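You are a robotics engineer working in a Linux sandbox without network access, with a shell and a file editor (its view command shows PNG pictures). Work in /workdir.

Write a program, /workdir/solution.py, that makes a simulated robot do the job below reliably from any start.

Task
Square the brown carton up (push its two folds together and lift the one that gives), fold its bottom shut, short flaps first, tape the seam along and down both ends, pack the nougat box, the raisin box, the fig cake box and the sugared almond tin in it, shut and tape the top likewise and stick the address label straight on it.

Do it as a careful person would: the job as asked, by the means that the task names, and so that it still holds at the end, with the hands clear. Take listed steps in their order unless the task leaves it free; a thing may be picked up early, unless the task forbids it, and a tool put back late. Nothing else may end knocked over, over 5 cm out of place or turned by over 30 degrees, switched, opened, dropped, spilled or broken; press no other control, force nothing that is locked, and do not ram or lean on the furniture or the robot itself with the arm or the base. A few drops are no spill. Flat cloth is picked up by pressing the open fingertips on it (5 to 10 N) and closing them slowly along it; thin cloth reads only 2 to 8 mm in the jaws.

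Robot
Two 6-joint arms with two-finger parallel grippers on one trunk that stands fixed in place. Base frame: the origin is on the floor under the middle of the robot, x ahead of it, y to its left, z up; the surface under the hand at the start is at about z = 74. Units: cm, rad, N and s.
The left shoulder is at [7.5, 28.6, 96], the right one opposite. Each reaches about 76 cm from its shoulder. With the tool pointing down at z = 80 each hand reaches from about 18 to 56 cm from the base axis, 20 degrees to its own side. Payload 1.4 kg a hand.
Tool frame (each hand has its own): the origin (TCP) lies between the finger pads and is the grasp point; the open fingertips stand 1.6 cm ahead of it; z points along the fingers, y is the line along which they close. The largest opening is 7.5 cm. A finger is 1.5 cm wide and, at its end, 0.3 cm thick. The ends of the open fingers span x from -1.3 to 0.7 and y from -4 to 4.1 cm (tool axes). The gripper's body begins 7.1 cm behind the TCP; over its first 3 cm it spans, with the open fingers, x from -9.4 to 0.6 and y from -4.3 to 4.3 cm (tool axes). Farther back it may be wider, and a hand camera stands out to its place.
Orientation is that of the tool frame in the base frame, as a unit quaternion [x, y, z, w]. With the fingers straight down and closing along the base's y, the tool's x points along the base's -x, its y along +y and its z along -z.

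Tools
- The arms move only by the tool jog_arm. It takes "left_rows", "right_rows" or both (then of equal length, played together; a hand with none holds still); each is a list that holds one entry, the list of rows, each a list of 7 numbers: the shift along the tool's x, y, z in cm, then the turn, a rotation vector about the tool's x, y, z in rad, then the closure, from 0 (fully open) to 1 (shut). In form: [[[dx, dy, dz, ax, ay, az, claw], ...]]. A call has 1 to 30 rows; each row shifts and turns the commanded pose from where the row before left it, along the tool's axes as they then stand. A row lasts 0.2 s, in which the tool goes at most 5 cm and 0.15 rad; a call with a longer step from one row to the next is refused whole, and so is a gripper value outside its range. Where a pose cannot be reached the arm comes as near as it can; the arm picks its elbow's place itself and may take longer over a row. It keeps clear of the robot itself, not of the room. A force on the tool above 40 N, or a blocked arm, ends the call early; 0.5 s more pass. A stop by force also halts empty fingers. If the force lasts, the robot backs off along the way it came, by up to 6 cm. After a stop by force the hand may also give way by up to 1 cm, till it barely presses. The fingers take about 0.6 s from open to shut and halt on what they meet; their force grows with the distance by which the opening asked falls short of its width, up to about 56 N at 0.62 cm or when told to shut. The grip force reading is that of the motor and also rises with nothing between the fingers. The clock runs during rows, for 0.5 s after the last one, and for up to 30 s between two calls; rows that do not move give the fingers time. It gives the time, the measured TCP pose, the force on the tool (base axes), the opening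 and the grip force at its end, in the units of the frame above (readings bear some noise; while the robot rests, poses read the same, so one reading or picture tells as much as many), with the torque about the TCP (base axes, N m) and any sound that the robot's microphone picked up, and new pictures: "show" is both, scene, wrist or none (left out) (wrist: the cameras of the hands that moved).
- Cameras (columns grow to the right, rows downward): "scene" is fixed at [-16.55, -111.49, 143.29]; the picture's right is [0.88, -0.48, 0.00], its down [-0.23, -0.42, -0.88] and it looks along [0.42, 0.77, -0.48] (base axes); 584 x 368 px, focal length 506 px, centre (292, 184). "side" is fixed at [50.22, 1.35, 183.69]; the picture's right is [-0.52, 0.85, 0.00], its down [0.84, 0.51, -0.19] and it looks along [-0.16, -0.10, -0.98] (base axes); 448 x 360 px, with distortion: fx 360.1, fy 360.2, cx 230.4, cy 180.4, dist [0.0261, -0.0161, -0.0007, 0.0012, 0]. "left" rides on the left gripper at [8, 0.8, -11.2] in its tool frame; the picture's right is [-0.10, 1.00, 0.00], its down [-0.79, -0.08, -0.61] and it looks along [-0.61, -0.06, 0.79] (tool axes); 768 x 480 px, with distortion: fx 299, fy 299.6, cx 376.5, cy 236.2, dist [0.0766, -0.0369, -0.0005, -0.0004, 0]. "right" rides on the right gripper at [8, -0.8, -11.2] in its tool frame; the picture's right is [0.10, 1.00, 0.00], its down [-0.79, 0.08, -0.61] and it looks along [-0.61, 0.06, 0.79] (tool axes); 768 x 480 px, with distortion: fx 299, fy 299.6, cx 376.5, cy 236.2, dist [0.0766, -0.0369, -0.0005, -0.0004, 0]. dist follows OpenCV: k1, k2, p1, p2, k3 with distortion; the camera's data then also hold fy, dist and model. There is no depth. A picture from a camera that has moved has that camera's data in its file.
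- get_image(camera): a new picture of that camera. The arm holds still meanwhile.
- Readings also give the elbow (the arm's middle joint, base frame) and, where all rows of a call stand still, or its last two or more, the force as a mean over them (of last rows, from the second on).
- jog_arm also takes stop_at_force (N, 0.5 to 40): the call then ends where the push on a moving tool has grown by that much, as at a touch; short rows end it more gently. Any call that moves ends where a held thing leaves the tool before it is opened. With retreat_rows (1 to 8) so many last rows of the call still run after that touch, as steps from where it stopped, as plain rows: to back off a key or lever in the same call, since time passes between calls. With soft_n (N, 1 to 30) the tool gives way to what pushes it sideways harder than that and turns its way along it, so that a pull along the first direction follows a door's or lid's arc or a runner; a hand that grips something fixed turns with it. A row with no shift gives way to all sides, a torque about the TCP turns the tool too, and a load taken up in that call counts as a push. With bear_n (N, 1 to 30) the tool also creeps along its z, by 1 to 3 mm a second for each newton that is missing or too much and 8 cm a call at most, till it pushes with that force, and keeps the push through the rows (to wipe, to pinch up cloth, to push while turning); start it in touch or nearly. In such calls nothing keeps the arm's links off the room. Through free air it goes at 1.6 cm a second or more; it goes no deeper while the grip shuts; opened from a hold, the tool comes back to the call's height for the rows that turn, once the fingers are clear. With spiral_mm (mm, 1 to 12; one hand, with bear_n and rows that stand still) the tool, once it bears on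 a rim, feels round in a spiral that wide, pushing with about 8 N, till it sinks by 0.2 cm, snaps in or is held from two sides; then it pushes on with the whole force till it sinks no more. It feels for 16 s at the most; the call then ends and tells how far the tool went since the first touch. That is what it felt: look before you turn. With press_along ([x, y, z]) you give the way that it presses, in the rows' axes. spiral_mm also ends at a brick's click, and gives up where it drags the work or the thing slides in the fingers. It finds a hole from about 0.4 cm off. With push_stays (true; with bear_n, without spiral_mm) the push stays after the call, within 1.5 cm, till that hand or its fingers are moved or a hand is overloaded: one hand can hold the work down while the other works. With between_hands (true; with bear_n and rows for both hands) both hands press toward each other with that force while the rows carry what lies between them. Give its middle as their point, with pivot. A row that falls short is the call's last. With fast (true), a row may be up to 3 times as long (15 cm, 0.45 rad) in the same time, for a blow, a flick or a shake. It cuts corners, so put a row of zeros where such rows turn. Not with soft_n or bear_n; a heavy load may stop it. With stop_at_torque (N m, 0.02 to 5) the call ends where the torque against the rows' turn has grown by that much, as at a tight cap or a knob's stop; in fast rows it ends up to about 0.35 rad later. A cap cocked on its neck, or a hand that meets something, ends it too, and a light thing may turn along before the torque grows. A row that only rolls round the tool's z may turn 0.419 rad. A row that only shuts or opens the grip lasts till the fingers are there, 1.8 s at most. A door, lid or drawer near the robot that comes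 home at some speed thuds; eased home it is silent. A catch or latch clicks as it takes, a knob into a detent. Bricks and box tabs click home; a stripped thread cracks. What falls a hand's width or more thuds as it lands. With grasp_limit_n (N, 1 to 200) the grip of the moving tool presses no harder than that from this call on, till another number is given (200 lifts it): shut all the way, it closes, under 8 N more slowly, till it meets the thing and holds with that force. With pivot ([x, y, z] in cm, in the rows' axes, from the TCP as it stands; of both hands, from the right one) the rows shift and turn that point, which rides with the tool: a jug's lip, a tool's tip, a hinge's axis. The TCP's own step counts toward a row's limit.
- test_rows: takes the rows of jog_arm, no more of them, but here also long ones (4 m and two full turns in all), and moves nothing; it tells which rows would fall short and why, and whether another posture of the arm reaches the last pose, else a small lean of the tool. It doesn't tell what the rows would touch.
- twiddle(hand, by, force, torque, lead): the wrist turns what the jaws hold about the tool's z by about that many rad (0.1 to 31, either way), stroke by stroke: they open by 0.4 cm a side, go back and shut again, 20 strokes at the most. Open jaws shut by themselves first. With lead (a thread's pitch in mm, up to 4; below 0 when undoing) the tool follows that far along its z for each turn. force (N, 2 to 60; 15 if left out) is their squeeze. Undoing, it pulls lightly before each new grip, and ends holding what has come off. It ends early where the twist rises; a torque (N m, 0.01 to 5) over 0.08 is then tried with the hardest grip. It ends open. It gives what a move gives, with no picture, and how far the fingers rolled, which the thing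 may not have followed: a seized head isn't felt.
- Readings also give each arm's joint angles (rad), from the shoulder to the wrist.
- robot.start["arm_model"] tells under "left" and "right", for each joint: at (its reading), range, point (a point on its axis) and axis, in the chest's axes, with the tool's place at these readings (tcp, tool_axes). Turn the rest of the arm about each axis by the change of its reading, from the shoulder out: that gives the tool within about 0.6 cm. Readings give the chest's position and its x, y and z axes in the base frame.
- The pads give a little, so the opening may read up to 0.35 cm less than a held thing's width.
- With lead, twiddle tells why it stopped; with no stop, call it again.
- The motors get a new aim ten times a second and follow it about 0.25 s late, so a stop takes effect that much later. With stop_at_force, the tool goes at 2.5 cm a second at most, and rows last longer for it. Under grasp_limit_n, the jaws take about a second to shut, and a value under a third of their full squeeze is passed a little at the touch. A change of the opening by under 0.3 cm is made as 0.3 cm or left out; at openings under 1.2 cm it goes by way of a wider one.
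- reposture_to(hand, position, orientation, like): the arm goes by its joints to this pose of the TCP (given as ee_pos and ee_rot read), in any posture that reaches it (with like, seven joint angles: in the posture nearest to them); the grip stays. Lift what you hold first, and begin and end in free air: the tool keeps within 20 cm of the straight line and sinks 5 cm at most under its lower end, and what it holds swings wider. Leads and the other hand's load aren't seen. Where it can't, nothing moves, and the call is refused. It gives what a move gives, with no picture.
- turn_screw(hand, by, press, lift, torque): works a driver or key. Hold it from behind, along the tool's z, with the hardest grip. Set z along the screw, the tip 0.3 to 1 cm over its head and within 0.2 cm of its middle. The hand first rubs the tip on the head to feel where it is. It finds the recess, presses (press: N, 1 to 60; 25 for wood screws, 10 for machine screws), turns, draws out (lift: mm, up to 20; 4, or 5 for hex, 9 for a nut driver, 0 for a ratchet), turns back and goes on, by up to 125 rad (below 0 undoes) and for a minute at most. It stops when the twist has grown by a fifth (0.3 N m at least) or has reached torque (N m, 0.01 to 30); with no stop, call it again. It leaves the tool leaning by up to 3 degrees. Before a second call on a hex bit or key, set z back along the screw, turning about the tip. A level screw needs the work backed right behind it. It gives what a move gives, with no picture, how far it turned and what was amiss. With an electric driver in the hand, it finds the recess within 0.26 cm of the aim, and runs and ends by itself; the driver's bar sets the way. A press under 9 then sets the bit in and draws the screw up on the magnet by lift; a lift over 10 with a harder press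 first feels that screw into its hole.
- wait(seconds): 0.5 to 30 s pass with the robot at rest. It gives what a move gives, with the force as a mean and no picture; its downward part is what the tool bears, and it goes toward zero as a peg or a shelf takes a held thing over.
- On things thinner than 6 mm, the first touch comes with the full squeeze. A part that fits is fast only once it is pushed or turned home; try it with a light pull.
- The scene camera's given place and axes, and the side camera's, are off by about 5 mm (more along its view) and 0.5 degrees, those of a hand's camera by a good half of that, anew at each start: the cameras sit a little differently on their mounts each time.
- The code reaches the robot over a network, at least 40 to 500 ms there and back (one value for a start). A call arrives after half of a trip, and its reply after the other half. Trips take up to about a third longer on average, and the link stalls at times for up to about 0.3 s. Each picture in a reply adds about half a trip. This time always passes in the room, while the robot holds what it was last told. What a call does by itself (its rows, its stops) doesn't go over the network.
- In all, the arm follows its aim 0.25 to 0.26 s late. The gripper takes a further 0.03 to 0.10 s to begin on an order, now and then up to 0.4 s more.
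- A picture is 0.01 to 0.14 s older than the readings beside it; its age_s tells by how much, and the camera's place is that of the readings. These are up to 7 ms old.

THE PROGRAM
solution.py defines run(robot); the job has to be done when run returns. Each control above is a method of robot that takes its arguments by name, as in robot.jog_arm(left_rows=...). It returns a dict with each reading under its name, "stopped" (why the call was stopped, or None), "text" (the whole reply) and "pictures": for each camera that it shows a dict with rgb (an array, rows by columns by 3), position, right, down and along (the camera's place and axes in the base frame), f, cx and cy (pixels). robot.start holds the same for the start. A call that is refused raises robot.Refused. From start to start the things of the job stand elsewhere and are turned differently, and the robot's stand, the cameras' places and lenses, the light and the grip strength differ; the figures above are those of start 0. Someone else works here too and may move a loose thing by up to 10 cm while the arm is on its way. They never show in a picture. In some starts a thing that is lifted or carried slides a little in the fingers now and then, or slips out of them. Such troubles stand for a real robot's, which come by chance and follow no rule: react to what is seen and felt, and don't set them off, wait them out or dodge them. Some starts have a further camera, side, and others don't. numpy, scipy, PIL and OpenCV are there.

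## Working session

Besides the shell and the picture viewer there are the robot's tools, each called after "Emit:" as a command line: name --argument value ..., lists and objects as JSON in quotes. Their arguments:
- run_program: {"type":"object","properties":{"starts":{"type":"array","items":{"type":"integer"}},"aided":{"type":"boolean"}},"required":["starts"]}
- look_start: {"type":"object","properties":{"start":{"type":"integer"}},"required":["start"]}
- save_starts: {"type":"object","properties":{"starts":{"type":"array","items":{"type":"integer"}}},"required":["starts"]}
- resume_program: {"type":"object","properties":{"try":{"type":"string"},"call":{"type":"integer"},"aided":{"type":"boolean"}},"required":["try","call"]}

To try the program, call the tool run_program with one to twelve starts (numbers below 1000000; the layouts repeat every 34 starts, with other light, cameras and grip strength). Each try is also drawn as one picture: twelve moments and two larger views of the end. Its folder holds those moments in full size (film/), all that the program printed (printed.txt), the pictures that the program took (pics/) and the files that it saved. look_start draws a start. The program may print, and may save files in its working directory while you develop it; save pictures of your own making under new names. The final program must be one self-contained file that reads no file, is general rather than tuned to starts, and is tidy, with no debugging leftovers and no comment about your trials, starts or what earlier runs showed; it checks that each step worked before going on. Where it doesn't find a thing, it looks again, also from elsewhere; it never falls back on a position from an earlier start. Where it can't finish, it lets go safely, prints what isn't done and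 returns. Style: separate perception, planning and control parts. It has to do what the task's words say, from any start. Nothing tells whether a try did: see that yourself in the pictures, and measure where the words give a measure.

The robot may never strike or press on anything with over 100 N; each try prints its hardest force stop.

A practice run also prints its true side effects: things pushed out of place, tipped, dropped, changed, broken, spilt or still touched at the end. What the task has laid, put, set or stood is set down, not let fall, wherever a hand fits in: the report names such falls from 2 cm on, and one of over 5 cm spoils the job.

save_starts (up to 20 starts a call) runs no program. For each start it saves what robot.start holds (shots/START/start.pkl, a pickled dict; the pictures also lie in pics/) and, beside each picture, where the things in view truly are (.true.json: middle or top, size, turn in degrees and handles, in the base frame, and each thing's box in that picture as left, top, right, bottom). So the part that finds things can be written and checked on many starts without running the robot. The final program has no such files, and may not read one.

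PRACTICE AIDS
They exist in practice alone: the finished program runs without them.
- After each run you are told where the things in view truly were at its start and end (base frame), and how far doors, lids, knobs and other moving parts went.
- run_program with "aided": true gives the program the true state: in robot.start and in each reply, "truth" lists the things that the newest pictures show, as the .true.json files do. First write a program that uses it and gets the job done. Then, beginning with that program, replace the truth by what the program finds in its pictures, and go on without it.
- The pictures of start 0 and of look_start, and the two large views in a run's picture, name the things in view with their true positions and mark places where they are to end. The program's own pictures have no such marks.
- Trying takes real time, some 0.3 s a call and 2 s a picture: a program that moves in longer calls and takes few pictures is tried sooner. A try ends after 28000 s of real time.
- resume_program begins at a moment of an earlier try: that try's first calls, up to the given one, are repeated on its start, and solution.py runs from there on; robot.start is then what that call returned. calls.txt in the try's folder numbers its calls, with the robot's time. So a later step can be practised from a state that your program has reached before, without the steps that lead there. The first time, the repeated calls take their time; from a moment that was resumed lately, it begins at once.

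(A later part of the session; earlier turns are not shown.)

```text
truly, parts that move: brown carton left bottom flap turns from 90 (shut) to 0 (open) degrees: 0 at the start, -0.6 to 134.3 on the way, 89.7 at the end; brown carton front bottom flap turns from 90 (shut) to 0 (open) degrees: 0 at the start, -6.5 to 90.3 on the way, 90 at the end; brown carton left wall turns from 90 (shut) to 0 (open) degrees: 2 at the start, 2 to 92.2 on the way, 89.9 at the end; brown carton left top flap turns from 90 (shut) to 0 (open) degrees: 0 at the start, -0.3 to 109.3 on the way, 89.8 at the end; brown carton front top flap turns from 90 (shut) to 0 (open) degrees: 0 at the start, -12.7 to 90 on the way, 89.9 at the end; brown carton back bottom flap turns from 90 (shut) to 0 (open) degrees: 0 at the start, -9.3 to 90.3 on the way, 89.9 at the end; brown carton back wall turns from 90 (shut) to 0 (open) degrees: 178 at the start, 45 to 178 on the way, 90.1 at the end; brown carton right bottom flap turns from 90 (shut) to 0 (open) degrees: -0 at the start, -1.4 to 119.8 on the way, 89.7 at the end
Done.

start 30: the program ran to its end; ended at 1699 s after 986 calls; force stops 0; side effects: none; picture: runs/123_start30/film.png
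truly, at the start (base frame, cm): brown carton middle [42.6, -20.8, 74.2], turned -80.0 degrees; nougat box middle [49.7, 14.6, 75.2], turned -106.0 degrees; brown carton inside top [38.4, -21.6, 81.8], turned -80.0 degrees; raisin box middle [37.2, 9.9, 75.8], turned 25.0 degrees; fig cake box middle [41.5, -0.7, 75.5], turned 54.0 degrees; sugared almond tin middle [51.7, -1.4, 76.9], turned -90.0 degrees; address label middle [65.7, 6.1, 81.5], turned -101.0 degrees; brown carton front bottom flap middle [34.1, -22.3, 74.2], turned to 0.0 degrees (shut 90.0, open 0.0); brown carton left bottom flap middle [33.8, -18.8, 74.8], turned to 0.0 degrees (shut 90.0, open 0.0); brown carton left wall middle [41.9, -17.3, 74.8], turned to 2.0 degrees (shut 90.0, open 0.0); brown carton back bottom flap middle [36.8, -37.1, 75.1], turned to 0.0 degrees (shut 90.0, open 0.0); brown carton back wall middle [45.2, -35.5, 75.1], turned to 178.0 degrees (shut 90.0, open 0.0); brown carton right bottom flap middle [37.8, -40.5, 74.4], turned to -0.0 degrees (shut 90.0, open 0.0); brown carton left top flap middle [50.0, -15.9, 74.8], turned to 0.0 degrees (shut 90.0, open 0.0); brown carton front top flap middle [51.1, -19.3, 74.2], turned to 0.0 degrees (shut 90.0, open 0.0); brown carton right wall middle [45.9, -39.0, 74.4], turned to 2.0 degrees (shut 90.0, open 0.0)
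truly, at the end (base frame, cm): brown carton middle [56.1, -4.9, 79.0], turned -1.0 degrees; address label middle [56.0, -9.5, 84.0], turned -92.0 degrees; brown carton left top flap middle [48.6, -12.4, 83.4], turned to 89.7 degrees (shut 90.0, open 0.0); brown carton left wall middle [44.8, -12.4, 79.0], turned to 89.5 degrees (shut 90.0, open 0.0); brown carton back top flap middle [55.9, -16.5, 83.8], turned to 90.1 degrees (shut 90.0, open 0.0); brown carton back wall middle [55.8, -20.3, 79.0], turned to 90.5 degrees (shut 90.0, open 0.0); red tape gun middle [57.0, -54.2, 76.9], turned 16.0 degrees
truly, parts that move: brown carton front bottom flap turns from 90 (shut) to 0 (open) degrees: 0 at the start, -5.6 to 90.2 on the way, 90 at the end; brown carton left bottom flap turns from 90 (shut) to 0 (open) degrees: 0 at the start, -0.2 to 137.2 on the way, 89.7 at the end; brown carton left wall turns from 90 (shut) to 0 (open) degrees: 2 at the start, 2 to 135 on the way, 89.5 at the end; brown carton back bottom flap turns from 90 (shut) to 0 (open) degrees: 0 at the start, -2.4 to 90.3 on the way, 89.9 at the end; brown carton back wall turns from 90 (shut) to 0 (open) degrees: 178 at the start, 45 to 178 on the way, 90.5 at the end; brown carton right bottom flap turns from 90 (shut) to 0 (open) degrees: -0 at the start, -1.3 to 124.6 on the way, 89.7 at the end; brown carton left top flap turns from 90 (shut) to 0 (open) degrees: 0 at the start, -0.9 to 108.3 on the way, 89.7 at the end; brown carton front top flap turns from 90 (shut) to 0 (open) degrees: 0 at the start, -14.9 to 90 on the way, 90 at the end
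Done.

start 31: the program ran to its end; ended at 1452 s after 944 calls; force stops 0; side effects: none; picture: runs/123_start31/film.png
truly, at the start (base frame, cm): brown carton middle [36.1, -16.3, 74.2], turned -66.0 degrees; nougat box middle [37.6, 13.5, 75.2], turned 9.0 degrees; brown carton inside top [32.2, -18.0, 81.8], turned -66.0 degrees; raisin box middle [27.0, 29.3, 75.8], turned -93.0 degrees; fig cake box middle [29.2, 3.9, 75.5], turned -94.0 degrees; sugared almond tin middle [45.8, 2.3, 76.9], turned 46.0 degrees; address label middle [54.0, 16.4, 81.5], turned -114.0 degrees; brown carton left wall middle [34.7, -13.1, 74.8], turned to 2.0 degrees (shut 90.0, open 0.0); brown carton left bottom flap middle [27.1, -16.4, 74.8], turned to 0.0 degrees (shut 90.0, open 0.0); brown carton front bottom flap middle [28.2, -19.8, 74.2], turned to 0.0 degrees (shut 90.0, open 0.0); brown carton left top flap middle [42.2, -9.7, 74.8], turned to 0.0 degrees (shut 90.0, open 0.0); brown carton front top flap middle [44.0, -12.7, 74.2], turned to 0.0 degrees (shut 90.0, open 0.0); brown carton back wall middle [42.2, -29.9, 75.1], turned to 178.0 degrees (shut 90.0, open 0.0); brown carton back bottom flap middle [34.3, -33.5, 75.1], turned to 0.0 degrees (shut 90.0, open 0.0); brown carton back top flap middle [50.1, -26.4, 75.1], turned to 0.0 degrees (shut 90.0, open 0.0); brown carton right wall middle [43.6, -33.2, 74.4], turned to 2.0 degrees (shut 90.0, open 0.0)
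truly, at the end (base frame, cm): brown carton middle [53.3, -3.7, 79.0], turned -2.0 degrees; address label middle [53.2, -8.2, 84.0], turned -92.0 degrees; red tape gun middle [38.4, -57.8, 76.9], turned 10.0 degrees; brown carton left top flap middle [45.7, -11.2, 83.4], turned to 89.8 degrees (shut 90.0, open 0.0); brown carton left wall middle [41.9, -11.1, 79.0], turned to 89.8 degrees (shut 90.0, open 0.0); brown carton back top flap middle [53.0, -15.3, 83.8], turned to 90.1 degrees (shut 90.0, open 0.0); brown carton back wall middle [52.9, -19.1, 79.0], turned to 90.2 degrees (shut 90.0, open 0.0); label feeder middle [56.4, 15.3, 77.7], turned -114.0 degrees; brown carton front top flap middle [53.2, -7.5, 83.8], turned to 90.1 degrees (shut 90.0, open 0.0); brown carton back bottom flap middle [53.0, -15.3, 74.2], turned to 90.0 degrees (shut 90.0, open 0.0)
truly, parts that move: brown carton left wall turns from 90 (shut) to 0 (open) degrees: 2 at the start, 2 to 90.4 on the way, 89.8 at the end; brown carton left bottom flap turns from 90 (shut) to 0 (open) degrees: 0 at the start, -0.2 to 125.9 on the way, 89.7 at the end; brown carton front bottom flap turns from 90 (shut) to 0 (open) degrees: 0 at the start, -5 to 90.3 on the way, 90 at the end; brown carton left top flap turns from 90 (shut) to 0 (open) degrees: 0 at the start, -1.4 to 108.2 on the way, 89.8 at the end; brown carton front top flap turns from 90 (shut) to 0 (open) degrees: 0 at the start, -12.4 to 90.2 on the way, 90.1 at the end; brown carton back wall turns from 90 (shut) to 0 (open) degrees: 178 at the start, 45 to 178 on the way, 90.2 at the end; brown carton back bottom flap turns from 90 (shut) to 0 (open) degrees: 0 at the start, -2.2 to 90.3 on the way, 90 at the end; brown carton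 back top flap turns from 90 (shut) to 0 (open) degrees: 0 at the start, -8.5 to 90.3 on the way, 90.1 at the end
Done.

start 32: the program ran to its end; ended at 1134 s after 640 calls; force stops 0; side effects: pc gun is still touched; picture: runs/123_start32/film.png
truly, at the start (base frame, cm): brown carton middle [48.8, -9.7, 74.2], turned -91.0 degrees; nougat box middle [54.7, 22.4, 75.2], turned -82.0 degrees; brown carton inside top [44.6, -9.7, 81.8], turned -91.0 degrees; raisin box middle [44.5, 29.1, 75.8], turned 121.0 degrees; fig cake box middle [42.2, 11.1, 75.5], turned 133.0 degrees; sugared almond tin middle [52.6, 7.6, 76.9], turned 176.0 degrees; address label middle [64.0, 25.8, 81.5], turned -99.0 degrees; brown carton front bottom flap middle [40.2, -9.6, 74.2], turned to 0.0 degrees (shut 90.0, open 0.0); brown carton left bottom flap middle [40.6, -6.1, 74.8], turned to 0.0 degrees (shut 90.0, open 0.0); brown carton back bottom flap middle [40.0, -24.6, 75.1], turned to 0.0 degrees (shut 90.0, open 0.0); brown carton right bottom flap middle [40.3, -28.1, 74.4], turned to -0.0 degrees (shut 90.0, open 0.0); brown carton left wall middle [48.8, -6.2, 74.8], turned to 2.0 degrees (shut 90.0, open 0.0); brown carton back wall middle [48.6, -24.7, 75.1], turned to 178.0 degrees (shut 90.0, open 0.0); brown carton right wall middle [48.6, -28.3, 74.4], turned to 2.0 degrees (shut 90.0, open 0.0); brown carton left top flap middle [57.1, -6.3, 74.8], turned to 0.0 degrees (shut 90.0, open 0.0); brown carton front top flap middle [57.4, -9.9, 74.2], turned to 0.0 degrees (shut 90.0, open 0.0)
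truly, at the end (base frame, cm): nougat box middle [39.3, 20.7, 75.2], turned -79.0 degrees; raisin box middle [44.5, 29.1, 75.8], turned 121.0 degrees; fig cake box middle [39.1, 44.1, 75.5], turned -90.0 degrees; sugared almond tin middle [48.1, 41.3, 76.9], turned 176.0 degrees; address label middle [64.0, 25.8, 81.5], turned -99.0 degrees; red tape gun middle [20.7, -12.3, 104.0], turned 0.0 degrees; label feeder middle [66.5, 25.4, 77.7], turned -99.0 degrees
truly, parts that move: brown carton front bottom flap turns from 90 (shut) to 0 (open) degrees: 0 at the start, -5.3 to 90.3 on the way, 90.3 at the end; brown carton left bottom flap turns from 90 (shut) to 0 (open) degrees: 0 at the start, -0.4 to 128.6 on the way, 90 at the end; brown carton back bottom flap turns from 90 (shut) to 0 (open) degrees: 0 at the start, -3.4 to 90.3 on the way, 90.3 at the end; brown carton right bottom flap turns from 90 (shut) to 0 (open) degrees: -0 at the start, -0.9 to 118.7 on the way, 90 at the end; brown carton left wall turns from 90 (shut) to 0 (open) degrees: 2 at the start, 2 to 135 on the way, 89.5 at the end; brown carton back wall turns from 90 (shut) to 0 (open) degrees: 178 at the start, 45 to 178 on the way, 90.5 at the end; brown carton right wall turns from 90 (shut) to 0 (open) degrees: 2 at the start, 2 to 93.3 on the way, 89.5 at the end; brown carton left top flap turns from 90 (shut) to 0 (open) degrees: 0 at the start, 0 to 0 on the way, 0 at the end
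#72 TROUBLE the fingers do not get down beside the nougat box take:2569 take_goods:2604 park:2634 TRUE [48.7 -17.2 74.6] z-axis -1/-0 sh 88 T[0 nan nan 0] B[0 0 -0 0]
#388 TROUBLE the carton has left its place fold_longs:2557 insist:2207 run:3068 TRUE [45.7 -15 86.4] yaw -5 sh -0 up[87 52 87 52] low[nan -0 -0 2]
#426 TROUBLE a long flap does not give bend_long:2511 turn_and_bend:2549 fold_longs:2553 TRUE [46.2 -16.6 86.7] yaw -10 sh -0 up[89 51 89 72] low[0 1 -0 11]
#549 TROUBLE the tape does not run lay_seam:2756 lay_far_half:2763 tape:2719 TRUE [38.6 -13.1 86.4] yaw -5 sh -1 up[90 90 90 90] low[nan 1 nan nan]
#603 TROUBLE the roller has left the seam lay_seam:2755 lay_near_half:2769 tape:2720 TRUE [29.4 -13.2 86.1] z-axis 3/-49 sh 0 T[0 nan -0 1] B[90 90 90 90]
#637 TROUBLE the left hand cannot reach its place seek:2159 insist:2212 run:3068 
#640 END 10 tape the bottom Trouble('the carton is not to be seen') run:3068 insist:2212 seek:2162

start 102: the program ran to its end; ended at 1562 s after 913 calls; force stops 0; side effects: none; picture: runs/123_start102/film.png
truly, at the start (base frame, cm): brown carton middle [39.7, -14.5, 74.2], turned -90.0 degrees; nougat box middle [41.9, 23.6, 75.2], turned 100.0 degrees; brown carton inside top [35.5, -14.5, 81.8], turned -90.0 degrees; raisin box middle [25.4, 20.5, 75.8], turned 149.0 degrees; fig cake box middle [28.2, 6.5, 75.5], turned -4.0 degrees; sugared almond tin middle [41.0, 0.7, 76.9], turned 12.0 degrees; address label middle [50.2, 13.0, 81.5], turned -90.0 degrees; brown carton left bottom flap middle [31.5, -11.0, 74.8], turned to 0.0 degrees (shut 90.0, open 0.0); brown carton front bottom flap middle [31.1, -14.5, 74.2], turned to 0.0 degrees (shut 90.0, open 0.0); brown carton left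 wall middle [39.7, -11.0, 74.8], turned to 2.0 degrees (shut 90.0, open 0.0); brown carton back bottom flap middle [31.1, -29.5, 75.1], turned to 0.0 degrees (shut 90.0, open 0.0); brown carton left top flap middle [47.9, -11.0, 74.8], turned to 0.0 degrees (shut 90.0, open 0.0); brown carton back wall middle [39.7, -29.5, 75.1], turned to 178.0 degrees (shut 90.0, open 0.0); brown carton front top flap middle [48.3, -14.5, 74.2], turned to 0.0 degrees (shut 90.0, open 0.0); label feeder middle [52.8, 13.0, 77.7], turned -90.0 degrees; brown carton right bottom flap middle [31.4, -33.0, 74.4], turned to -0.0 degrees (shut 90.0, open 0.0)
truly, at the end (base frame, cm): brown carton middle [52.3, -3.0, 79.0], turned 1.0 degrees; address label middle [52.3, -7.7, 84.0], turned -89.0 degrees; red tape gun middle [41.5, -53.8, 76.9], turned 10.0 degrees; brown carton left top flap middle [45.1, -10.8, 83.4], turned to 89.8 degrees (shut 90.0, open 0.0); brown carton left wall middle [41.3, -10.9, 79.0], turned to 89.5 degrees (shut 90.0, open 0.0); brown carton back top flap middle [52.6, -14.6, 83.8], turned to 90.1 degrees (shut 90.0, open 0.0); brown carton back wall middle [52.7, -18.4, 79.0], turned to 90.5 degrees (shut 90.0, open 0.0); label feeder middle [52.8, 13.0, 77.7], turned -90.0 degrees; brown carton front top flap middle [52.4, -6.8, 83.8], turned to 90.0 degrees (shut 90.0, open 0.0)
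truly, parts that move: brown carton left bottom flap turns from 90 (shut) to 0 (open) degrees: 0 at the start, -0.3 to 131.2 on the way, 89.7 at the end; brown carton front bottom flap turns from 90 (shut) to 0 (open) degrees: 0 at the start, -5.3 to 90 on the way, 90 at the end; brown carton left wall turns from 90 (shut) to 0 (open) degrees: 2 at the start, 2 to 135 on the way, 89.5 at the end; brown carton back bottom flap turns from 90 (shut) to 0 (open) degrees: 0 at the start, -4.6 to 90.3 on the way, 90 at the end; brown carton left top flap turns from 90 (shut) to 0 (open) degrees: 0 at the start, -1.1 to 108.7 on the way, 89.8 at the end; brown carton back wall turns from 90 (shut) to 0 (open) degrees: 178 at the start, 45 to 178 on the way, 90.5 at the end; brown carton front top flap turns from 90 (shut) to 0 (open) degrees: 0 at the start, -14 to 90 on the way, 90 at the end; brown carton right bottom flap turns from 90 (shut) to 0 (open) degrees: -0 at the start, -0.8 to 118.3 on the way, 89.7 at the end
Done.

start 87: the program ran to its end; ended at 1057 s after 662 calls; force stops 0; side effects: none; picture: runs/123_start87/film.png
truly, at the start (base frame, cm): brown carton middle [47.2, -31.5, 74.2], turned -108.0 degrees; nougat box middle [46.5, 7.0, 75.2], turned -74.0 degrees; brown carton inside top [43.2, -30.3, 81.8], turned -108.0 degrees; raisin box middle [32.6, 10.9, 75.8], turned 47.0 degrees; fig cake box middle [32.4, -1.9, 75.5], turned 100.0 degrees; sugared almond tin middle [34.3, -15.2, 76.9], turned 71.0 degrees; address label middle [59.2, 1.3, 81.5], turned -65.0 degrees; brown carton front bottom flap middle [39.0, -28.9, 74.2], turned to 0.0 degrees (shut 90.0, open 0.0); brown carton left bottom flap middle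 [40.4, -25.7, 74.8], turned to 0.0 degrees (shut 90.0, open 0.0); brown carton back bottom flap middle [34.5, -43.2, 75.1], turned to 0.0 degrees (shut 90.0, open 0.0); brown carton right bottom flap middle [33.8, -46.7, 74.4], turned to -0.0 degrees (shut 90.0, open 0.0); brown carton left wall middle [48.3, -28.2, 74.8], turned to 2.0 degrees (shut 90.0, open 0.0); brown carton back wall middle [42.7, -45.8, 75.1], turned to 178.0 degrees (shut 90.0, open 0.0); brown carton right wall middle [41.6, -49.2, 74.4], turned to 2.0 degrees (shut 90.0, open 0.0); brown carton front top flap middle [55.5, -34.2, 74.2], turned to 0.0 degrees (shut 90.0, open 0.0); brown carton left top flap middle [56.2, -30.7, 74.8], turned to 0.0 degrees (shut 90.0, open 0.0)
truly, at the end (base frame, cm): brown carton middle [31.4, 3.2, 79.0], turned 57.0 degrees; nougat box middle [39.1, 16.4, 75.2], turned 10.0 degrees; brown carton inside top [37.9, -1.0, 74.8], turned 57.0 degrees; raisin box middle [46.9, 28.1, 75.8], turned -60.0 degrees; fig cake box middle [30.6, 30.4, 75.5], turned -180.0 degrees; sugared almond tin middle [29.7, 11.5, 76.9], turned -19.0 degrees; address label middle [59.2, 1.3, 81.5], turned -65.0 degrees; brown carton right wall middle [44.1, 8.5, 79.0], turned to 88.5 degrees (shut 90.0, open 0.0); brown carton right bottom flap middle [42.1, 5.3, 74.6], turned to 89.8 degrees (shut 90.0, open 0.0); brown carton right top flap middle [44.1, 8.6, 87.2], turned to -1.2 degrees (shut 90.0, open 0.0); brown carton front bottom flap middle [34.6, 1.1, 74.2], turned to 90.1 degrees (shut 90.0, open 0.0); brown carton front top flap middle [31.4, 3.3, 87.6], turned to -1.1 degrees (shut 90.0, open 0.0); brown carton back bottom flap middle [41.3, -2.8, 74.2], turned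 to 90.1 degrees (shut 90.0, open 0.0); brown carton back wall middle [44.5, -4.9, 79.0], turned to 91.5 degrees (shut 90.0, open 0.0); brown carton back top flap middle [44.5, -4.9, 87.6], turned to -0.9 degrees (shut 90.0, open 0.0); brown carton left bottom flap middle [33.9, -6.9, 74.6], turned to 89.8 degrees (shut 90.0, open 0.0)
truly, parts that move: brown carton front bottom flap turns from 90 (shut) to 0 (open) degrees: 0 at the start, -6.3 to 90.3 on the way, 90.1 at the end; brown carton left bottom flap turns from 90 (shut) to 0 (open) degrees: 0 at the start, -2.3 to 136.5 on the way, 89.8 at the end; brown carton back bottom flap turns from 90 (shut) to 0 (open) degrees: 0 at the start, -2.3 to 90.3 on the way, 90.1 at the end; brown carton right bottom flap turns from 90 (shut) to 0 (open) degrees: -0 at the start, -0.3 to 122 on the way, 89.8 at the end; brown carton left wall turns from 90 (shut) to 0 (open) degrees: 2 at the start, 2 to 90.2 on the way, 88.5 at the end; brown carton back wall turns from 90 (shut) to 0 (open) degrees: 178 at the start, 45 to 178 on the way, 91.5 at the end; brown carton right wall turns from 90 (shut) to 0 (open) degrees: 2 at the start, 2 to 135 on the way, 88.5 at the end; brown carton front top flap turns from 90 (shut) to 0 (open) degrees: 0 at the start, -7.4 to 2.1 on the way, -1.1 at the end
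#544 TROUBLE the fingers do not get down beside the nougat box take:2569 take_goods:2604 pack:2655 TRUE [38 -0.8 79 ] yaw -123 sh 2 up[nan -1 -1 -1] low[90 90 90 90]
#557 TROUBLE the nougat box has been moved approach:2269 take:2566 take_goods:2604 TRUE [38 -0.8 79 ] yaw -123 sh 2 up[nan -1 -1 -1] low[90 90 90 90]
#577 !! stopped in row 3 (left hand): the held thing left the tool; the commanded pose is now the measured one take:2575 take_goods:2604 pack:2655
#577 TROUBLE stopped in row 3 (left hand): the held thing left the tool; the commanded pose is now the measured one take:2575 take_goods:2604 pack:2655 TRUE [38 -0.8 79 ] yaw -123 sh 2 up[nan -1 -1 -1] low[90 90 90 90]
#610 TROUBLE the nougat box is not between the fingers take:2572 take_goods:2604 pack:2655 TRUE [38 -0.8 79 ] yaw -123 sh 2 up[nan -1 -1 -1] low[90 90 90 90]
#632 TROUBLE the nougat box is not between the fingers take:2572 take_goods:2604 pack:2655 TRUE [38 -0.8 79 ] yaw -123 sh 2 up[nan -1 -1 -1] low[90 90 90 90]
#662 TROUBLE the nougat box is not between the fingers take:2572 take_goods:2604 pack:2655 TRUE [38 -0.8 79 ] yaw -123 sh 2 up[nan -1 -1 -1] low[90 90 90 90]
#662 END 14 pack the nougat box Trouble('the nougat box is not between the fingers') pack:2655 take_goods:2604 take:2572 check:3034 check:1848

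start 55: the program ran to its end; ended at 1968 s after 1037 calls; force stops 0; side effects: pc label is still touched; picture: runs/123_start55/film.png
truly, at the start (base frame, cm): brown carton middle [37.2, -10.8, 74.2], turned -73.0 degrees; nougat box middle [43.1, 21.1, 75.2], turned 81.0 degrees; brown carton inside top [33.2, -12.0, 81.8], turned -73.0 degrees; raisin box middle [36.3, 33.7, 75.8], turned -153.0 degrees; fig cake box middle [33.4, 20.9, 75.5], turned -68.0 degrees; sugared almond tin middle [60.8, -0.9, 76.9], turned 15.0 degrees; address label middle [54.5, 23.8, 81.5], turned -80.0 degrees; brown carton left bottom flap middle [28.3, -9.8, 74.8], turned to 0.0 degrees (shut 90.0, open 0.0); brown carton front bottom flap middle [29.0, -13.3, 74.2], turned to 0.0 degrees (shut 90.0, open 0.0); brown carton left wall middle [36.2, -7.5, 74.8], turned to 2.0 degrees (shut 90.0, open 0.0); brown carton left top flap middle [44.1, -5.1, 74.8], turned to 0.0 degrees (shut 90.0, open 0.0); brown carton front top flap middle [45.5, -8.4, 74.2], turned to 0.0 degrees (shut 90.0, open 0.0); brown carton back bottom flap middle [33.2, -27.7, 75.1], turned to 0.0 degrees (shut 90.0, open 0.0); brown carton back wall middle [41.5, -25.2, 75.1], turned to 178.0 degrees (shut 90.0, open 0.0); brown carton right bottom flap middle [34.6, -30.9, 74.4], turned to -0.0 degrees (shut 90.0, open 0.0); brown carton right wall middle [42.5, -28.6, 74.4], turned to 2.0 degrees (shut 90.0, open 0.0)
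truly, at the end (base frame, cm): brown carton middle [56.8, -3.8, 79.0], turned -3.0 degrees; address label middle [56.4, -8.3, 84.1], turned -93.0 degrees; brown carton front top flap middle [56.6, -7.6, 83.8], turned to 90.1 degrees (shut 90.0, open 0.0); brown carton back top flap middle [56.4, -15.3, 83.8], turned to 90.1 degrees (shut 90.0, open 0.0); brown carton right top flap middle [63.8, -11.8, 83.4], turned to 89.8 degrees (shut 90.0, open 0.0); brown carton left top flap middle [49.1, -11.1, 83.4], turned to 89.8 degrees (shut 90.0, open 0.0); brown carton back wall middle [56.2, -19.2, 79.0], turned to 90.5 degrees (shut 90.0, open 0.0); brown carton right wall middle [67.6, -12.0, 79.0], turned to 89.5 degrees (shut 90.0, open 0.0); brown carton left bottom flap middle [49.1, -11.1, 74.5], turned to 89.7 degrees (shut 90.0, open 0.0); brown carton left wall middle [45.3, -11.0, 79.0], turned to 89.5 degrees (shut 90.0, open 0.0); leaflet middle [81.5, -4.6, 87.3], turned -90.0 degrees; red tape gun middle [52.3, -44.7, 76.9], turned 22.0 degrees; label feeder middle [57.0, 24.2, 77.7], turned -80.0 degrees
truly, parts that move: brown carton left bottom flap turns from 90 (shut) to 0 (open) degrees: 0 at the start, 0 to 136.6 on the way, 89.7 at the end; brown carton front bottom flap turns from 90 (shut) to 0 (open) degrees: 0 at the start, -4.8 to 90.3 on the way, 90 at the end; brown carton left wall turns from 90 (shut) to 0 (open) degrees: 2 at the start, 2 to 135 on the way, 89.5 at the end; brown carton left top flap turns from 90 (shut) to 0 (open) degrees: 0 at the start, -0.7 to 105.7 on the way, 89.8 at the end; brown carton front top flap turns from 90 (shut) to 0 (open) degrees: 0 at the start, -15.2 to 90.2 on the way, 90.1 at the end; brown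 carton back bottom flap turns from 90 (shut) to 0 (open) degrees: 0 at the start, -1 to 90.3 on the way, 89.9 at the end; brown carton back wall turns from 90 (shut) to 0 (open) degrees: 178 at the start, 45 to 178 on the way, 90.5 at the end; brown carton right bottom flap turns from 90 (shut) to 0 (open) degrees: -0 at the start, -0.8 to 120.1 on the way, 89.7 at the end
#608 !! stopped in row 6 (left hand): the held thing left the tool; the commanded pose is now the measured one approach:2264 pack:2658 insist:2207
#608 TROUBLE stopped in row 6 (left hand): the held thing left the tool; the commanded pose is now the measured one approach:2264 pack:2658 insist:2207 TRUE [39.5 -2.1 79 ] yaw -125 sh 1 up[1 -1 -0 -1] low[nan nan 90 90]
#612 !! left row 1 (row 1: joint 4 at its end (1 is at the shoulder); short by 3.5 cm and 0.122 rad) seek:2159 insist:2212 run:3068
#612 TROUBLE a hand fell short of its goal seek:2159 insist:2212 run:3068 TRUE [39.5 -2.1 79 ] yaw -125 sh 1 up[1 -1 -0 -1] low[nan nan 90 90]
#1037 !! left row 21 (row 21: the arm would meet the other arm; short by 4.4 cm and 0.07 rad) rest:2140 stick:2837 run:3068
#1037 TROUBLE a hand fell short of its goal rest:2140 stick:2837 run:3068 TRUE [56.5 -11.5 79 ] yaw 177 sh 0 up[90 90 90 90] low[90 nan nan nan]
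#1037 END 27 stick the label on Trouble('a hand fell short of its goal') play:1995 _djog:2944 jog:2010 check:3034 check:1848

start 72: the program ran to its end; ended at 1677 s after 1008 calls; force stops 0; side effects: none; picture: runs/123_start72/film.png
truly, at the start (base frame, cm): brown carton middle [43.4, -6.1, 74.2], turned -66.0 degrees; nougat box middle [40.1, 35.7, 75.2], turned -11.0 degrees; brown carton inside top [39.5, -7.8, 81.8], turned -66.0 degrees; raisin box middle [33.5, 25.7, 75.8], turned 76.0 degrees; fig cake box middle [38.0, 13.7, 75.5], turned -26.0 degrees; sugared almond tin middle [50.4, 13.6, 76.9], turned -109.0 degrees; address label middle [59.6, 22.3, 81.5], turned -100.0 degrees; brown carton left bottom flap middle [34.4, -6.2, 74.8], turned to 0.0 degrees (shut 90.0, open 0.0); brown carton front bottom flap middle [35.5, -9.6, 74.2], turned to 0.0 degrees (shut 90.0, open 0.0); brown carton left wall middle [42.0, -2.9, 74.8], turned to 2.0 degrees (shut 90.0, open 0.0); brown carton left top flap middle [49.5, 0.4, 74.8], turned to 0.0 degrees (shut 90.0, open 0.0); brown carton back bottom flap middle [41.5, -23.3, 75.1], turned to 0.0 degrees (shut 90.0, open 0.0); brown carton front top flap middle [51.3, -2.7, 74.2], turned to 0.0 degrees (shut 90.0, open 0.0); label feeder middle [62.2, 21.8, 77.7], turned -100.0 degrees; brown carton back wall middle [49.4, -19.9, 75.1], turned to 178.0 degrees (shut 90.0, open 0.0); brown carton right bottom flap middle [43.2, -26.4, 74.4], turned to -0.0 degrees (shut 90.0, open 0.0)
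truly, at the end (base frame, cm): brown carton middle [56.4, -5.8, 79.0], turned -4.0 degrees; address label middle [55.9, -10.4, 84.0], turned -95.0 degrees; brown carton left top flap middle [48.5, -12.9, 83.4], turned to 89.8 degrees (shut 90.0, open 0.0); brown carton left wall middle [44.7, -12.7, 79.0], turned to 89.5 degrees (shut 90.0, open 0.0); brown carton back top flap middle [55.7, -17.3, 83.8], turned to 90.1 degrees (shut 90.0, open 0.0); red tape gun middle [53.1, -51.9, 76.9], turned 24.0 degrees; brown carton back wall middle [55.4, -21.1, 79.0], turned to 90.5 degrees (shut 90.0, open 0.0); label feeder middle [62.2, 21.8, 77.7], turned -100.0 degrees; brown carton front top flap middle [56.1, -9.6, 83.8], turned to 90.1 degrees (shut 90.0, open 0.0); brown carton back bottom flap middle [55.7, -17.3, 74.2], turned to 90.0 degrees (shut 90.0, open 0.0)
truly, parts that move: brown carton left bottom flap turns from 90 (shut) to 0 (open) degrees: 0 at the start, 0 to 138.2 on the way, 89.7 at the end; brown carton front bottom flap turns from 90 (shut) to 0 (open) degrees: 0 at the start, -5.5 to 90.3 on the way, 90 at the end; brown carton left wall turns from 90 (shut) to 0 (open) degrees: 2 at the start, 2 to 91.1 on the way, 89.5 at the end; brown carton left top flap turns from 90 (shut) to 0 (open) degrees: 0 at the start, -1 to 110.5 on the way, 89.8 at the end; brown carton back bottom flap turns from 90 (shut) to 0 (open) degrees: 0 at the start, -2.7 to 90.3 on the way, 90 at the end; brown carton front top flap turns from 90 (shut) to 0 (open) degrees: 0 at the start, -10 to 90.2 on the way, 90.1 at the end; brown carton back wall turns from 90 (shut) to 0 (open) degrees: 178 at the start, 45 to 178 on the way, 90.5 at the end; brown carton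 right bottom flap turns from 90 (shut) to 0 (open) degrees: -0 at the start, -1.2 to 122.6 on the way, 89.7 at the end
#101 TROUBLE the finger has missed the rim pin_rim:2346 crack:2354 square:2326 TRUE [50.2 -11.9 74.7] z-axis -8/0 sh 88 T[0 0 -0 nan] B[0 0 -0 0]
#141 TROUBLE the finger has missed the rim pin_rim:2346 crack:2354 square:2326 TRUE [50.3 -12.1 74.7] z-axis -9/0 sh 88 T[0 0 -0 nan] B[0 0 -0 -0]
#177 TROUBLE the finger has missed the rim pin_rim:2346 crack:2354 square:2326 TRUE [50.4 -12.1 74.7] z-axis -9/0 sh 88 T[0 0 -0 nan] B[0 0 -0 -0]
Done.

start 110: the program ran to its end; ended at 1652 s after 928 calls; force stops 0; side effects: none; picture: runs/123_start110/film.png
truly, at the start (base frame, cm): brown carton middle [44.7, -4.5, 74.2], turned -90.0 degrees; nougat box middle [39.6, 37.1, 75.2], turned -98.0 degrees; brown carton inside top [40.5, -4.5, 81.8], turned -90.0 degrees; raisin box middle [32.9, 23.4, 75.8], turned 22.0 degrees; fig cake box middle [29.1, 12.1, 75.5], turned 95.0 degrees; sugared almond tin middle [50.3, 34.2, 76.9], turned -42.0 degrees; address label middle [55.2, 23.0, 81.5], turned -90.0 degrees; brown carton front bottom flap middle [36.1, -4.5, 74.2], turned to 0.0 degrees (shut 90.0, open 0.0); brown carton left bottom flap middle [36.5, -1.0, 74.8], turned to 0.0 degrees (shut 90.0, open 0.0); brown carton back bottom flap middle [36.1, -19.5, 75.1], turned to 0.0 degrees (shut 90.0, open 0.0); brown carton left wall middle [44.7, -1.0, 74.8], turned to 2.0 degrees (shut 90.0, open 0.0); brown carton right bottom flap middle [36.5, -23.0, 74.4], turned to -0.0 degrees (shut 90.0, open 0.0); brown carton back wall middle [44.7, -19.5, 75.1], turned to 178.0 degrees (shut 90.0, open 0.0); brown carton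 right wall middle [44.7, -23.0, 74.4], turned to 2.0 degrees (shut 90.0, open 0.0); brown carton left top flap middle [52.9, -1.0, 74.8], turned to 0.0 degrees (shut 90.0, open 0.0); brown carton front top flap middle [53.3, -4.5, 74.2], turned to 0.0 degrees (shut 90.0, open 0.0)
truly, at the end (base frame, cm): brown carton middle [57.2, -3.6, 79.0], turned -3.0 degrees; address label middle [56.9, -8.4, 84.1], turned -94.0 degrees; red tape gun middle [46.0, -43.6, 76.9], turned 10.0 degrees; brown carton left top flap middle [49.5, -10.9, 83.4], turned to 89.8 degrees (shut 90.0, open 0.0); brown carton left wall middle [45.7, -10.7, 79.0], turned to 89.5 degrees (shut 90.0, open 0.0); label feeder middle [57.8, 23.0, 77.7], turned -90.0 degrees; brown carton back top flap middle [56.7, -15.1, 83.8], turned to 90.1 degrees (shut 90.0, open 0.0); brown carton back wall middle [56.5, -19.0, 79.0], turned to 90.5 degrees (shut 90.0, open 0.0)
truly, parts that move: brown carton front bottom flap turns from 90 (shut) to 0 (open) degrees: 0 at the start, -5.1 to 90.3 on the way, 90 at the end; brown carton left bottom flap turns from 90 (shut) to 0 (open) degrees: 0 at the start, -0.1 to 128.5 on the way, 89.7 at the end; brown carton back bottom flap turns from 90 (shut) to 0 (open) degrees: 0 at the start, -6.8 to 90.3 on the way, 90 at the end; brown carton left wall turns from 90 (shut) to 0 (open) degrees: 2 at the start, 2 to 90.9 on the way, 89.5 at the end; brown carton right bottom flap turns from 90 (shut) to 0 (open) degrees: -0 at the start, -1.2 to 119.7 on the way, 89.7 at the end; brown carton back wall turns from 90 (shut) to 0 (open) degrees: 178 at the start, 45 to 178 on the way, 90.5 at the end; brown carton right wall turns from 90 (shut) to 0 (open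) degrees: 2 at the start, 2 to 135 on the way, 89.5 at the end; brown carton left top flap turns from 90 (shut) to 0 (open) degrees: 0 at the start, -1.1 to 110.1 on the way, 89.8 at the end
Done.

start 41: the program ran to its end; ended at 1269 s after 770 calls; force stops 0; side effects: pc raisins is still touched; picture: runs/123_start41/film.png
truly, at the start (base frame, cm): nougat box middle [52.7, 25.5, 75.2], turned -70.0 degrees; brown carton inside top [50.5, -18.0, 81.8], turned -107.0 degrees; raisin box middle [40.3, 20.7, 75.8], turned -137.0 degrees; fig cake box middle [39.9, 8.9, 75.5], turned 104.0 degrees; sugared almond tin middle [77.9, 5.6, 76.9], turned -7.0 degrees; address label middle [52.6, 4.8, 81.5], turned -122.0 degrees; brown carton front bottom flap middle [46.2, -16.8, 74.2], turned to 0.0 degrees (shut 90.0, open 0.0); brown carton left bottom flap middle [47.6, -13.5, 74.8], turned to 0.0 degrees (shut 90.0, open 0.0); brown carton back bottom flap middle [41.9, -31.1, 75.1], turned to 0.0 degrees (shut 90.0, open 0.0); brown carton right bottom flap middle [41.3, -34.6, 74.4], turned to -0.0 degrees (shut 90.0, open 0.0); brown carton left wall middle [55.5, -15.9, 74.8], turned to 2.0 degrees (shut 90.0, open 0.0); brown carton back wall middle [50.2, -33.6, 75.1], turned to 178.0 degrees (shut 90.0, open 0.0); brown carton right wall middle [49.2, -37.0, 74.4], turned to 2.0 degrees (shut 90.0, open 0.0); label feeder middle [54.8, 3.4, 77.7], turned -122.0 degrees; brown carton left top flap middle [63.4, -18.3, 74.8], turned to 0.0 degrees (shut 90.0, open 0.0); brown carton front top flap middle [62.8, -21.7, 74.2], turned to 0.0 degrees (shut 90.0, open 0.0)
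truly, at the end (base frame, cm): brown carton middle [36.5, -4.3, 79.0], turned 43.0 degrees; nougat box middle [42.2, -15.3, 75.9], turned -132.0 degrees; brown carton inside top [41.8, -9.9, 74.8], turned 43.0 degrees; raisin box middle [55.1, 25.4, 101.2], turned -132.0 degrees; fig cake box middle [37.6, -11.1, 77.2], turned -139.0 degrees; sugared almond tin middle [77.9, 5.6, 76.9], turned -7.0 degrees; address label middle [52.6, 4.8, 81.5], turned -122.0 degrees; brown carton left top flap middle [33.7, -17.5, 87.2], turned to 0.1 degrees (shut 90.0, open 0.0); brown carton left wall middle [33.7, -17.5, 79.0], turned to 89.4 degrees (shut 90.0, open 0.0); brown carton right top flap middle [50.0, -2.2, 87.2], turned to -1.0 degrees (shut 90.0, open 0.0); brown carton back top flap middle [47.2, -15.5, 87.6], turned to -1.4 degrees (shut 90.0, open 0.0); label feeder middle [54.8, 3.4, 77.7], turned -122.0 degrees; brown carton right wall middle [50.0, -2.2, 79.0], turned to 89.4 degrees (shut 90.0, open 0.0); brown carton left bottom flap middle [36.4, -14.9, 74.6], turned to 89.7 degrees (shut 90.0, open 0.0); brown carton front top flap middle [36.4, -4.2, 87.6], turned to -1.5 degrees (shut 90.0, open 0.0); brown carton back wall middle [47.1, -15.4, 79.0], turned to 90.6 degrees (shut 90.0, open 0.0)
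truly, parts that move: brown carton front bottom flap turns from 90 (shut) to 0 (open) degrees: 0 at the start, -7.4 to 90.3 on the way, 89.9 at the end; brown carton left bottom flap turns from 90 (shut) to 0 (open) degrees: 0 at the start, 0 to 134.5 on the way, 89.7 at the end; brown carton back bottom flap turns from 90 (shut) to 0 (open) degrees: 0 at the start, -1.6 to 90.3 on the way, 90 at the end; brown carton right bottom flap turns from 90 (shut) to 0 (open) degrees: -0 at the start, -1.4 to 122.7 on the way, 89.7 at the end; brown carton left wall turns from 90 (shut) to 0 (open) degrees: 2 at the start, 2 to 92.6 on the way, 89.4 at the end; brown carton back wall turns from 90 (shut) to 0 (open) degrees: 178 at the start, 45 to 178 on the way, 90.6 at the end; brown carton right wall turns from 90 (shut) to 0 (open) degrees: 2 at the start, 2 to 135 on the way, 89.4 at the end; brown carton left top flap turns from 90 (shut) to 0 (open) degrees: 0 at the start, 0 to 0.2 on the way, 0.1 at the end
#218 !! stopped in row 2 (left hand): the arm was blocked (hand on something outside); the commanded pose is now the m fold:2459 fold_shorts:2476 insist:2207
#218 TROUBLE stopped in row 2 (left hand): the arm was blocked (hand on something outside); the commanded pose is now the measured one fold:2459 fold_shorts:2476 insist:2207 TRUE [44.4 -14.6 86.4] yaw 60 sh 1 up[29 1 83 1] low[0 -1 -0 nan]
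#263 TROUBLE the flaps do not give fold:2460 fold_shorts:2476 insist:2207 TRUE [45.5 -14.8 86.4] yaw 67 sh -2 up[48 2 83 -1] low[0 nan -0 nan]
#715 TROUBLE the fingers do not get down beside the raisin box take:2569 take_goods:2604 pack:2655 TRUE [41.8 -9.8 79 ] yaw -137 sh 1 up[0 -1 -1 -2] low[nan nan 90 90]
#728 TROUBLE the raisin box has been moved approach:2269 take:2566 take_goods:2604 TRUE [41.8 -9.8 79 ] yaw -137 sh 1 up[0 -1 -1 -2] low[nan nan 90 90]
#749 TROUBLE the left hand cannot reach its place approach:2264 pack:2658 insist:2207 TRUE [41.8 -9.8 79 ] yaw -137 sh 1 up[0 -1 -1 -2] low[nan nan 90 90]
#756 TROUBLE the left hand cannot reach its place approach:2264 pack:2658 insist:2207 TRUE [41.8 -9.8 79 ] yaw -137 sh 1 up[0 -1 -1 -2] low[90 nan 90 nan]
#763 TROUBLE the left hand cannot reach its place approach:2264 pack:2658 insist:2207 TRUE [41.8 -9.9 79 ] yaw -137 sh 1 up[0 -1 -1 -2] low[90 nan nan nan]
#770 TROUBLE the left hand cannot reach its place approach:2264 pack:2658 insist:2207 TRUE [41.8 -9.9 79 ] yaw -137 sh 1 up[0 -1 -1 -2] low[90 nan nan nan]
#770 END 16 pack the raisin box Trouble('the left hand cannot reach its place') pack:2658 approach:2264 travel:2076 check:3034 check:1848
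```

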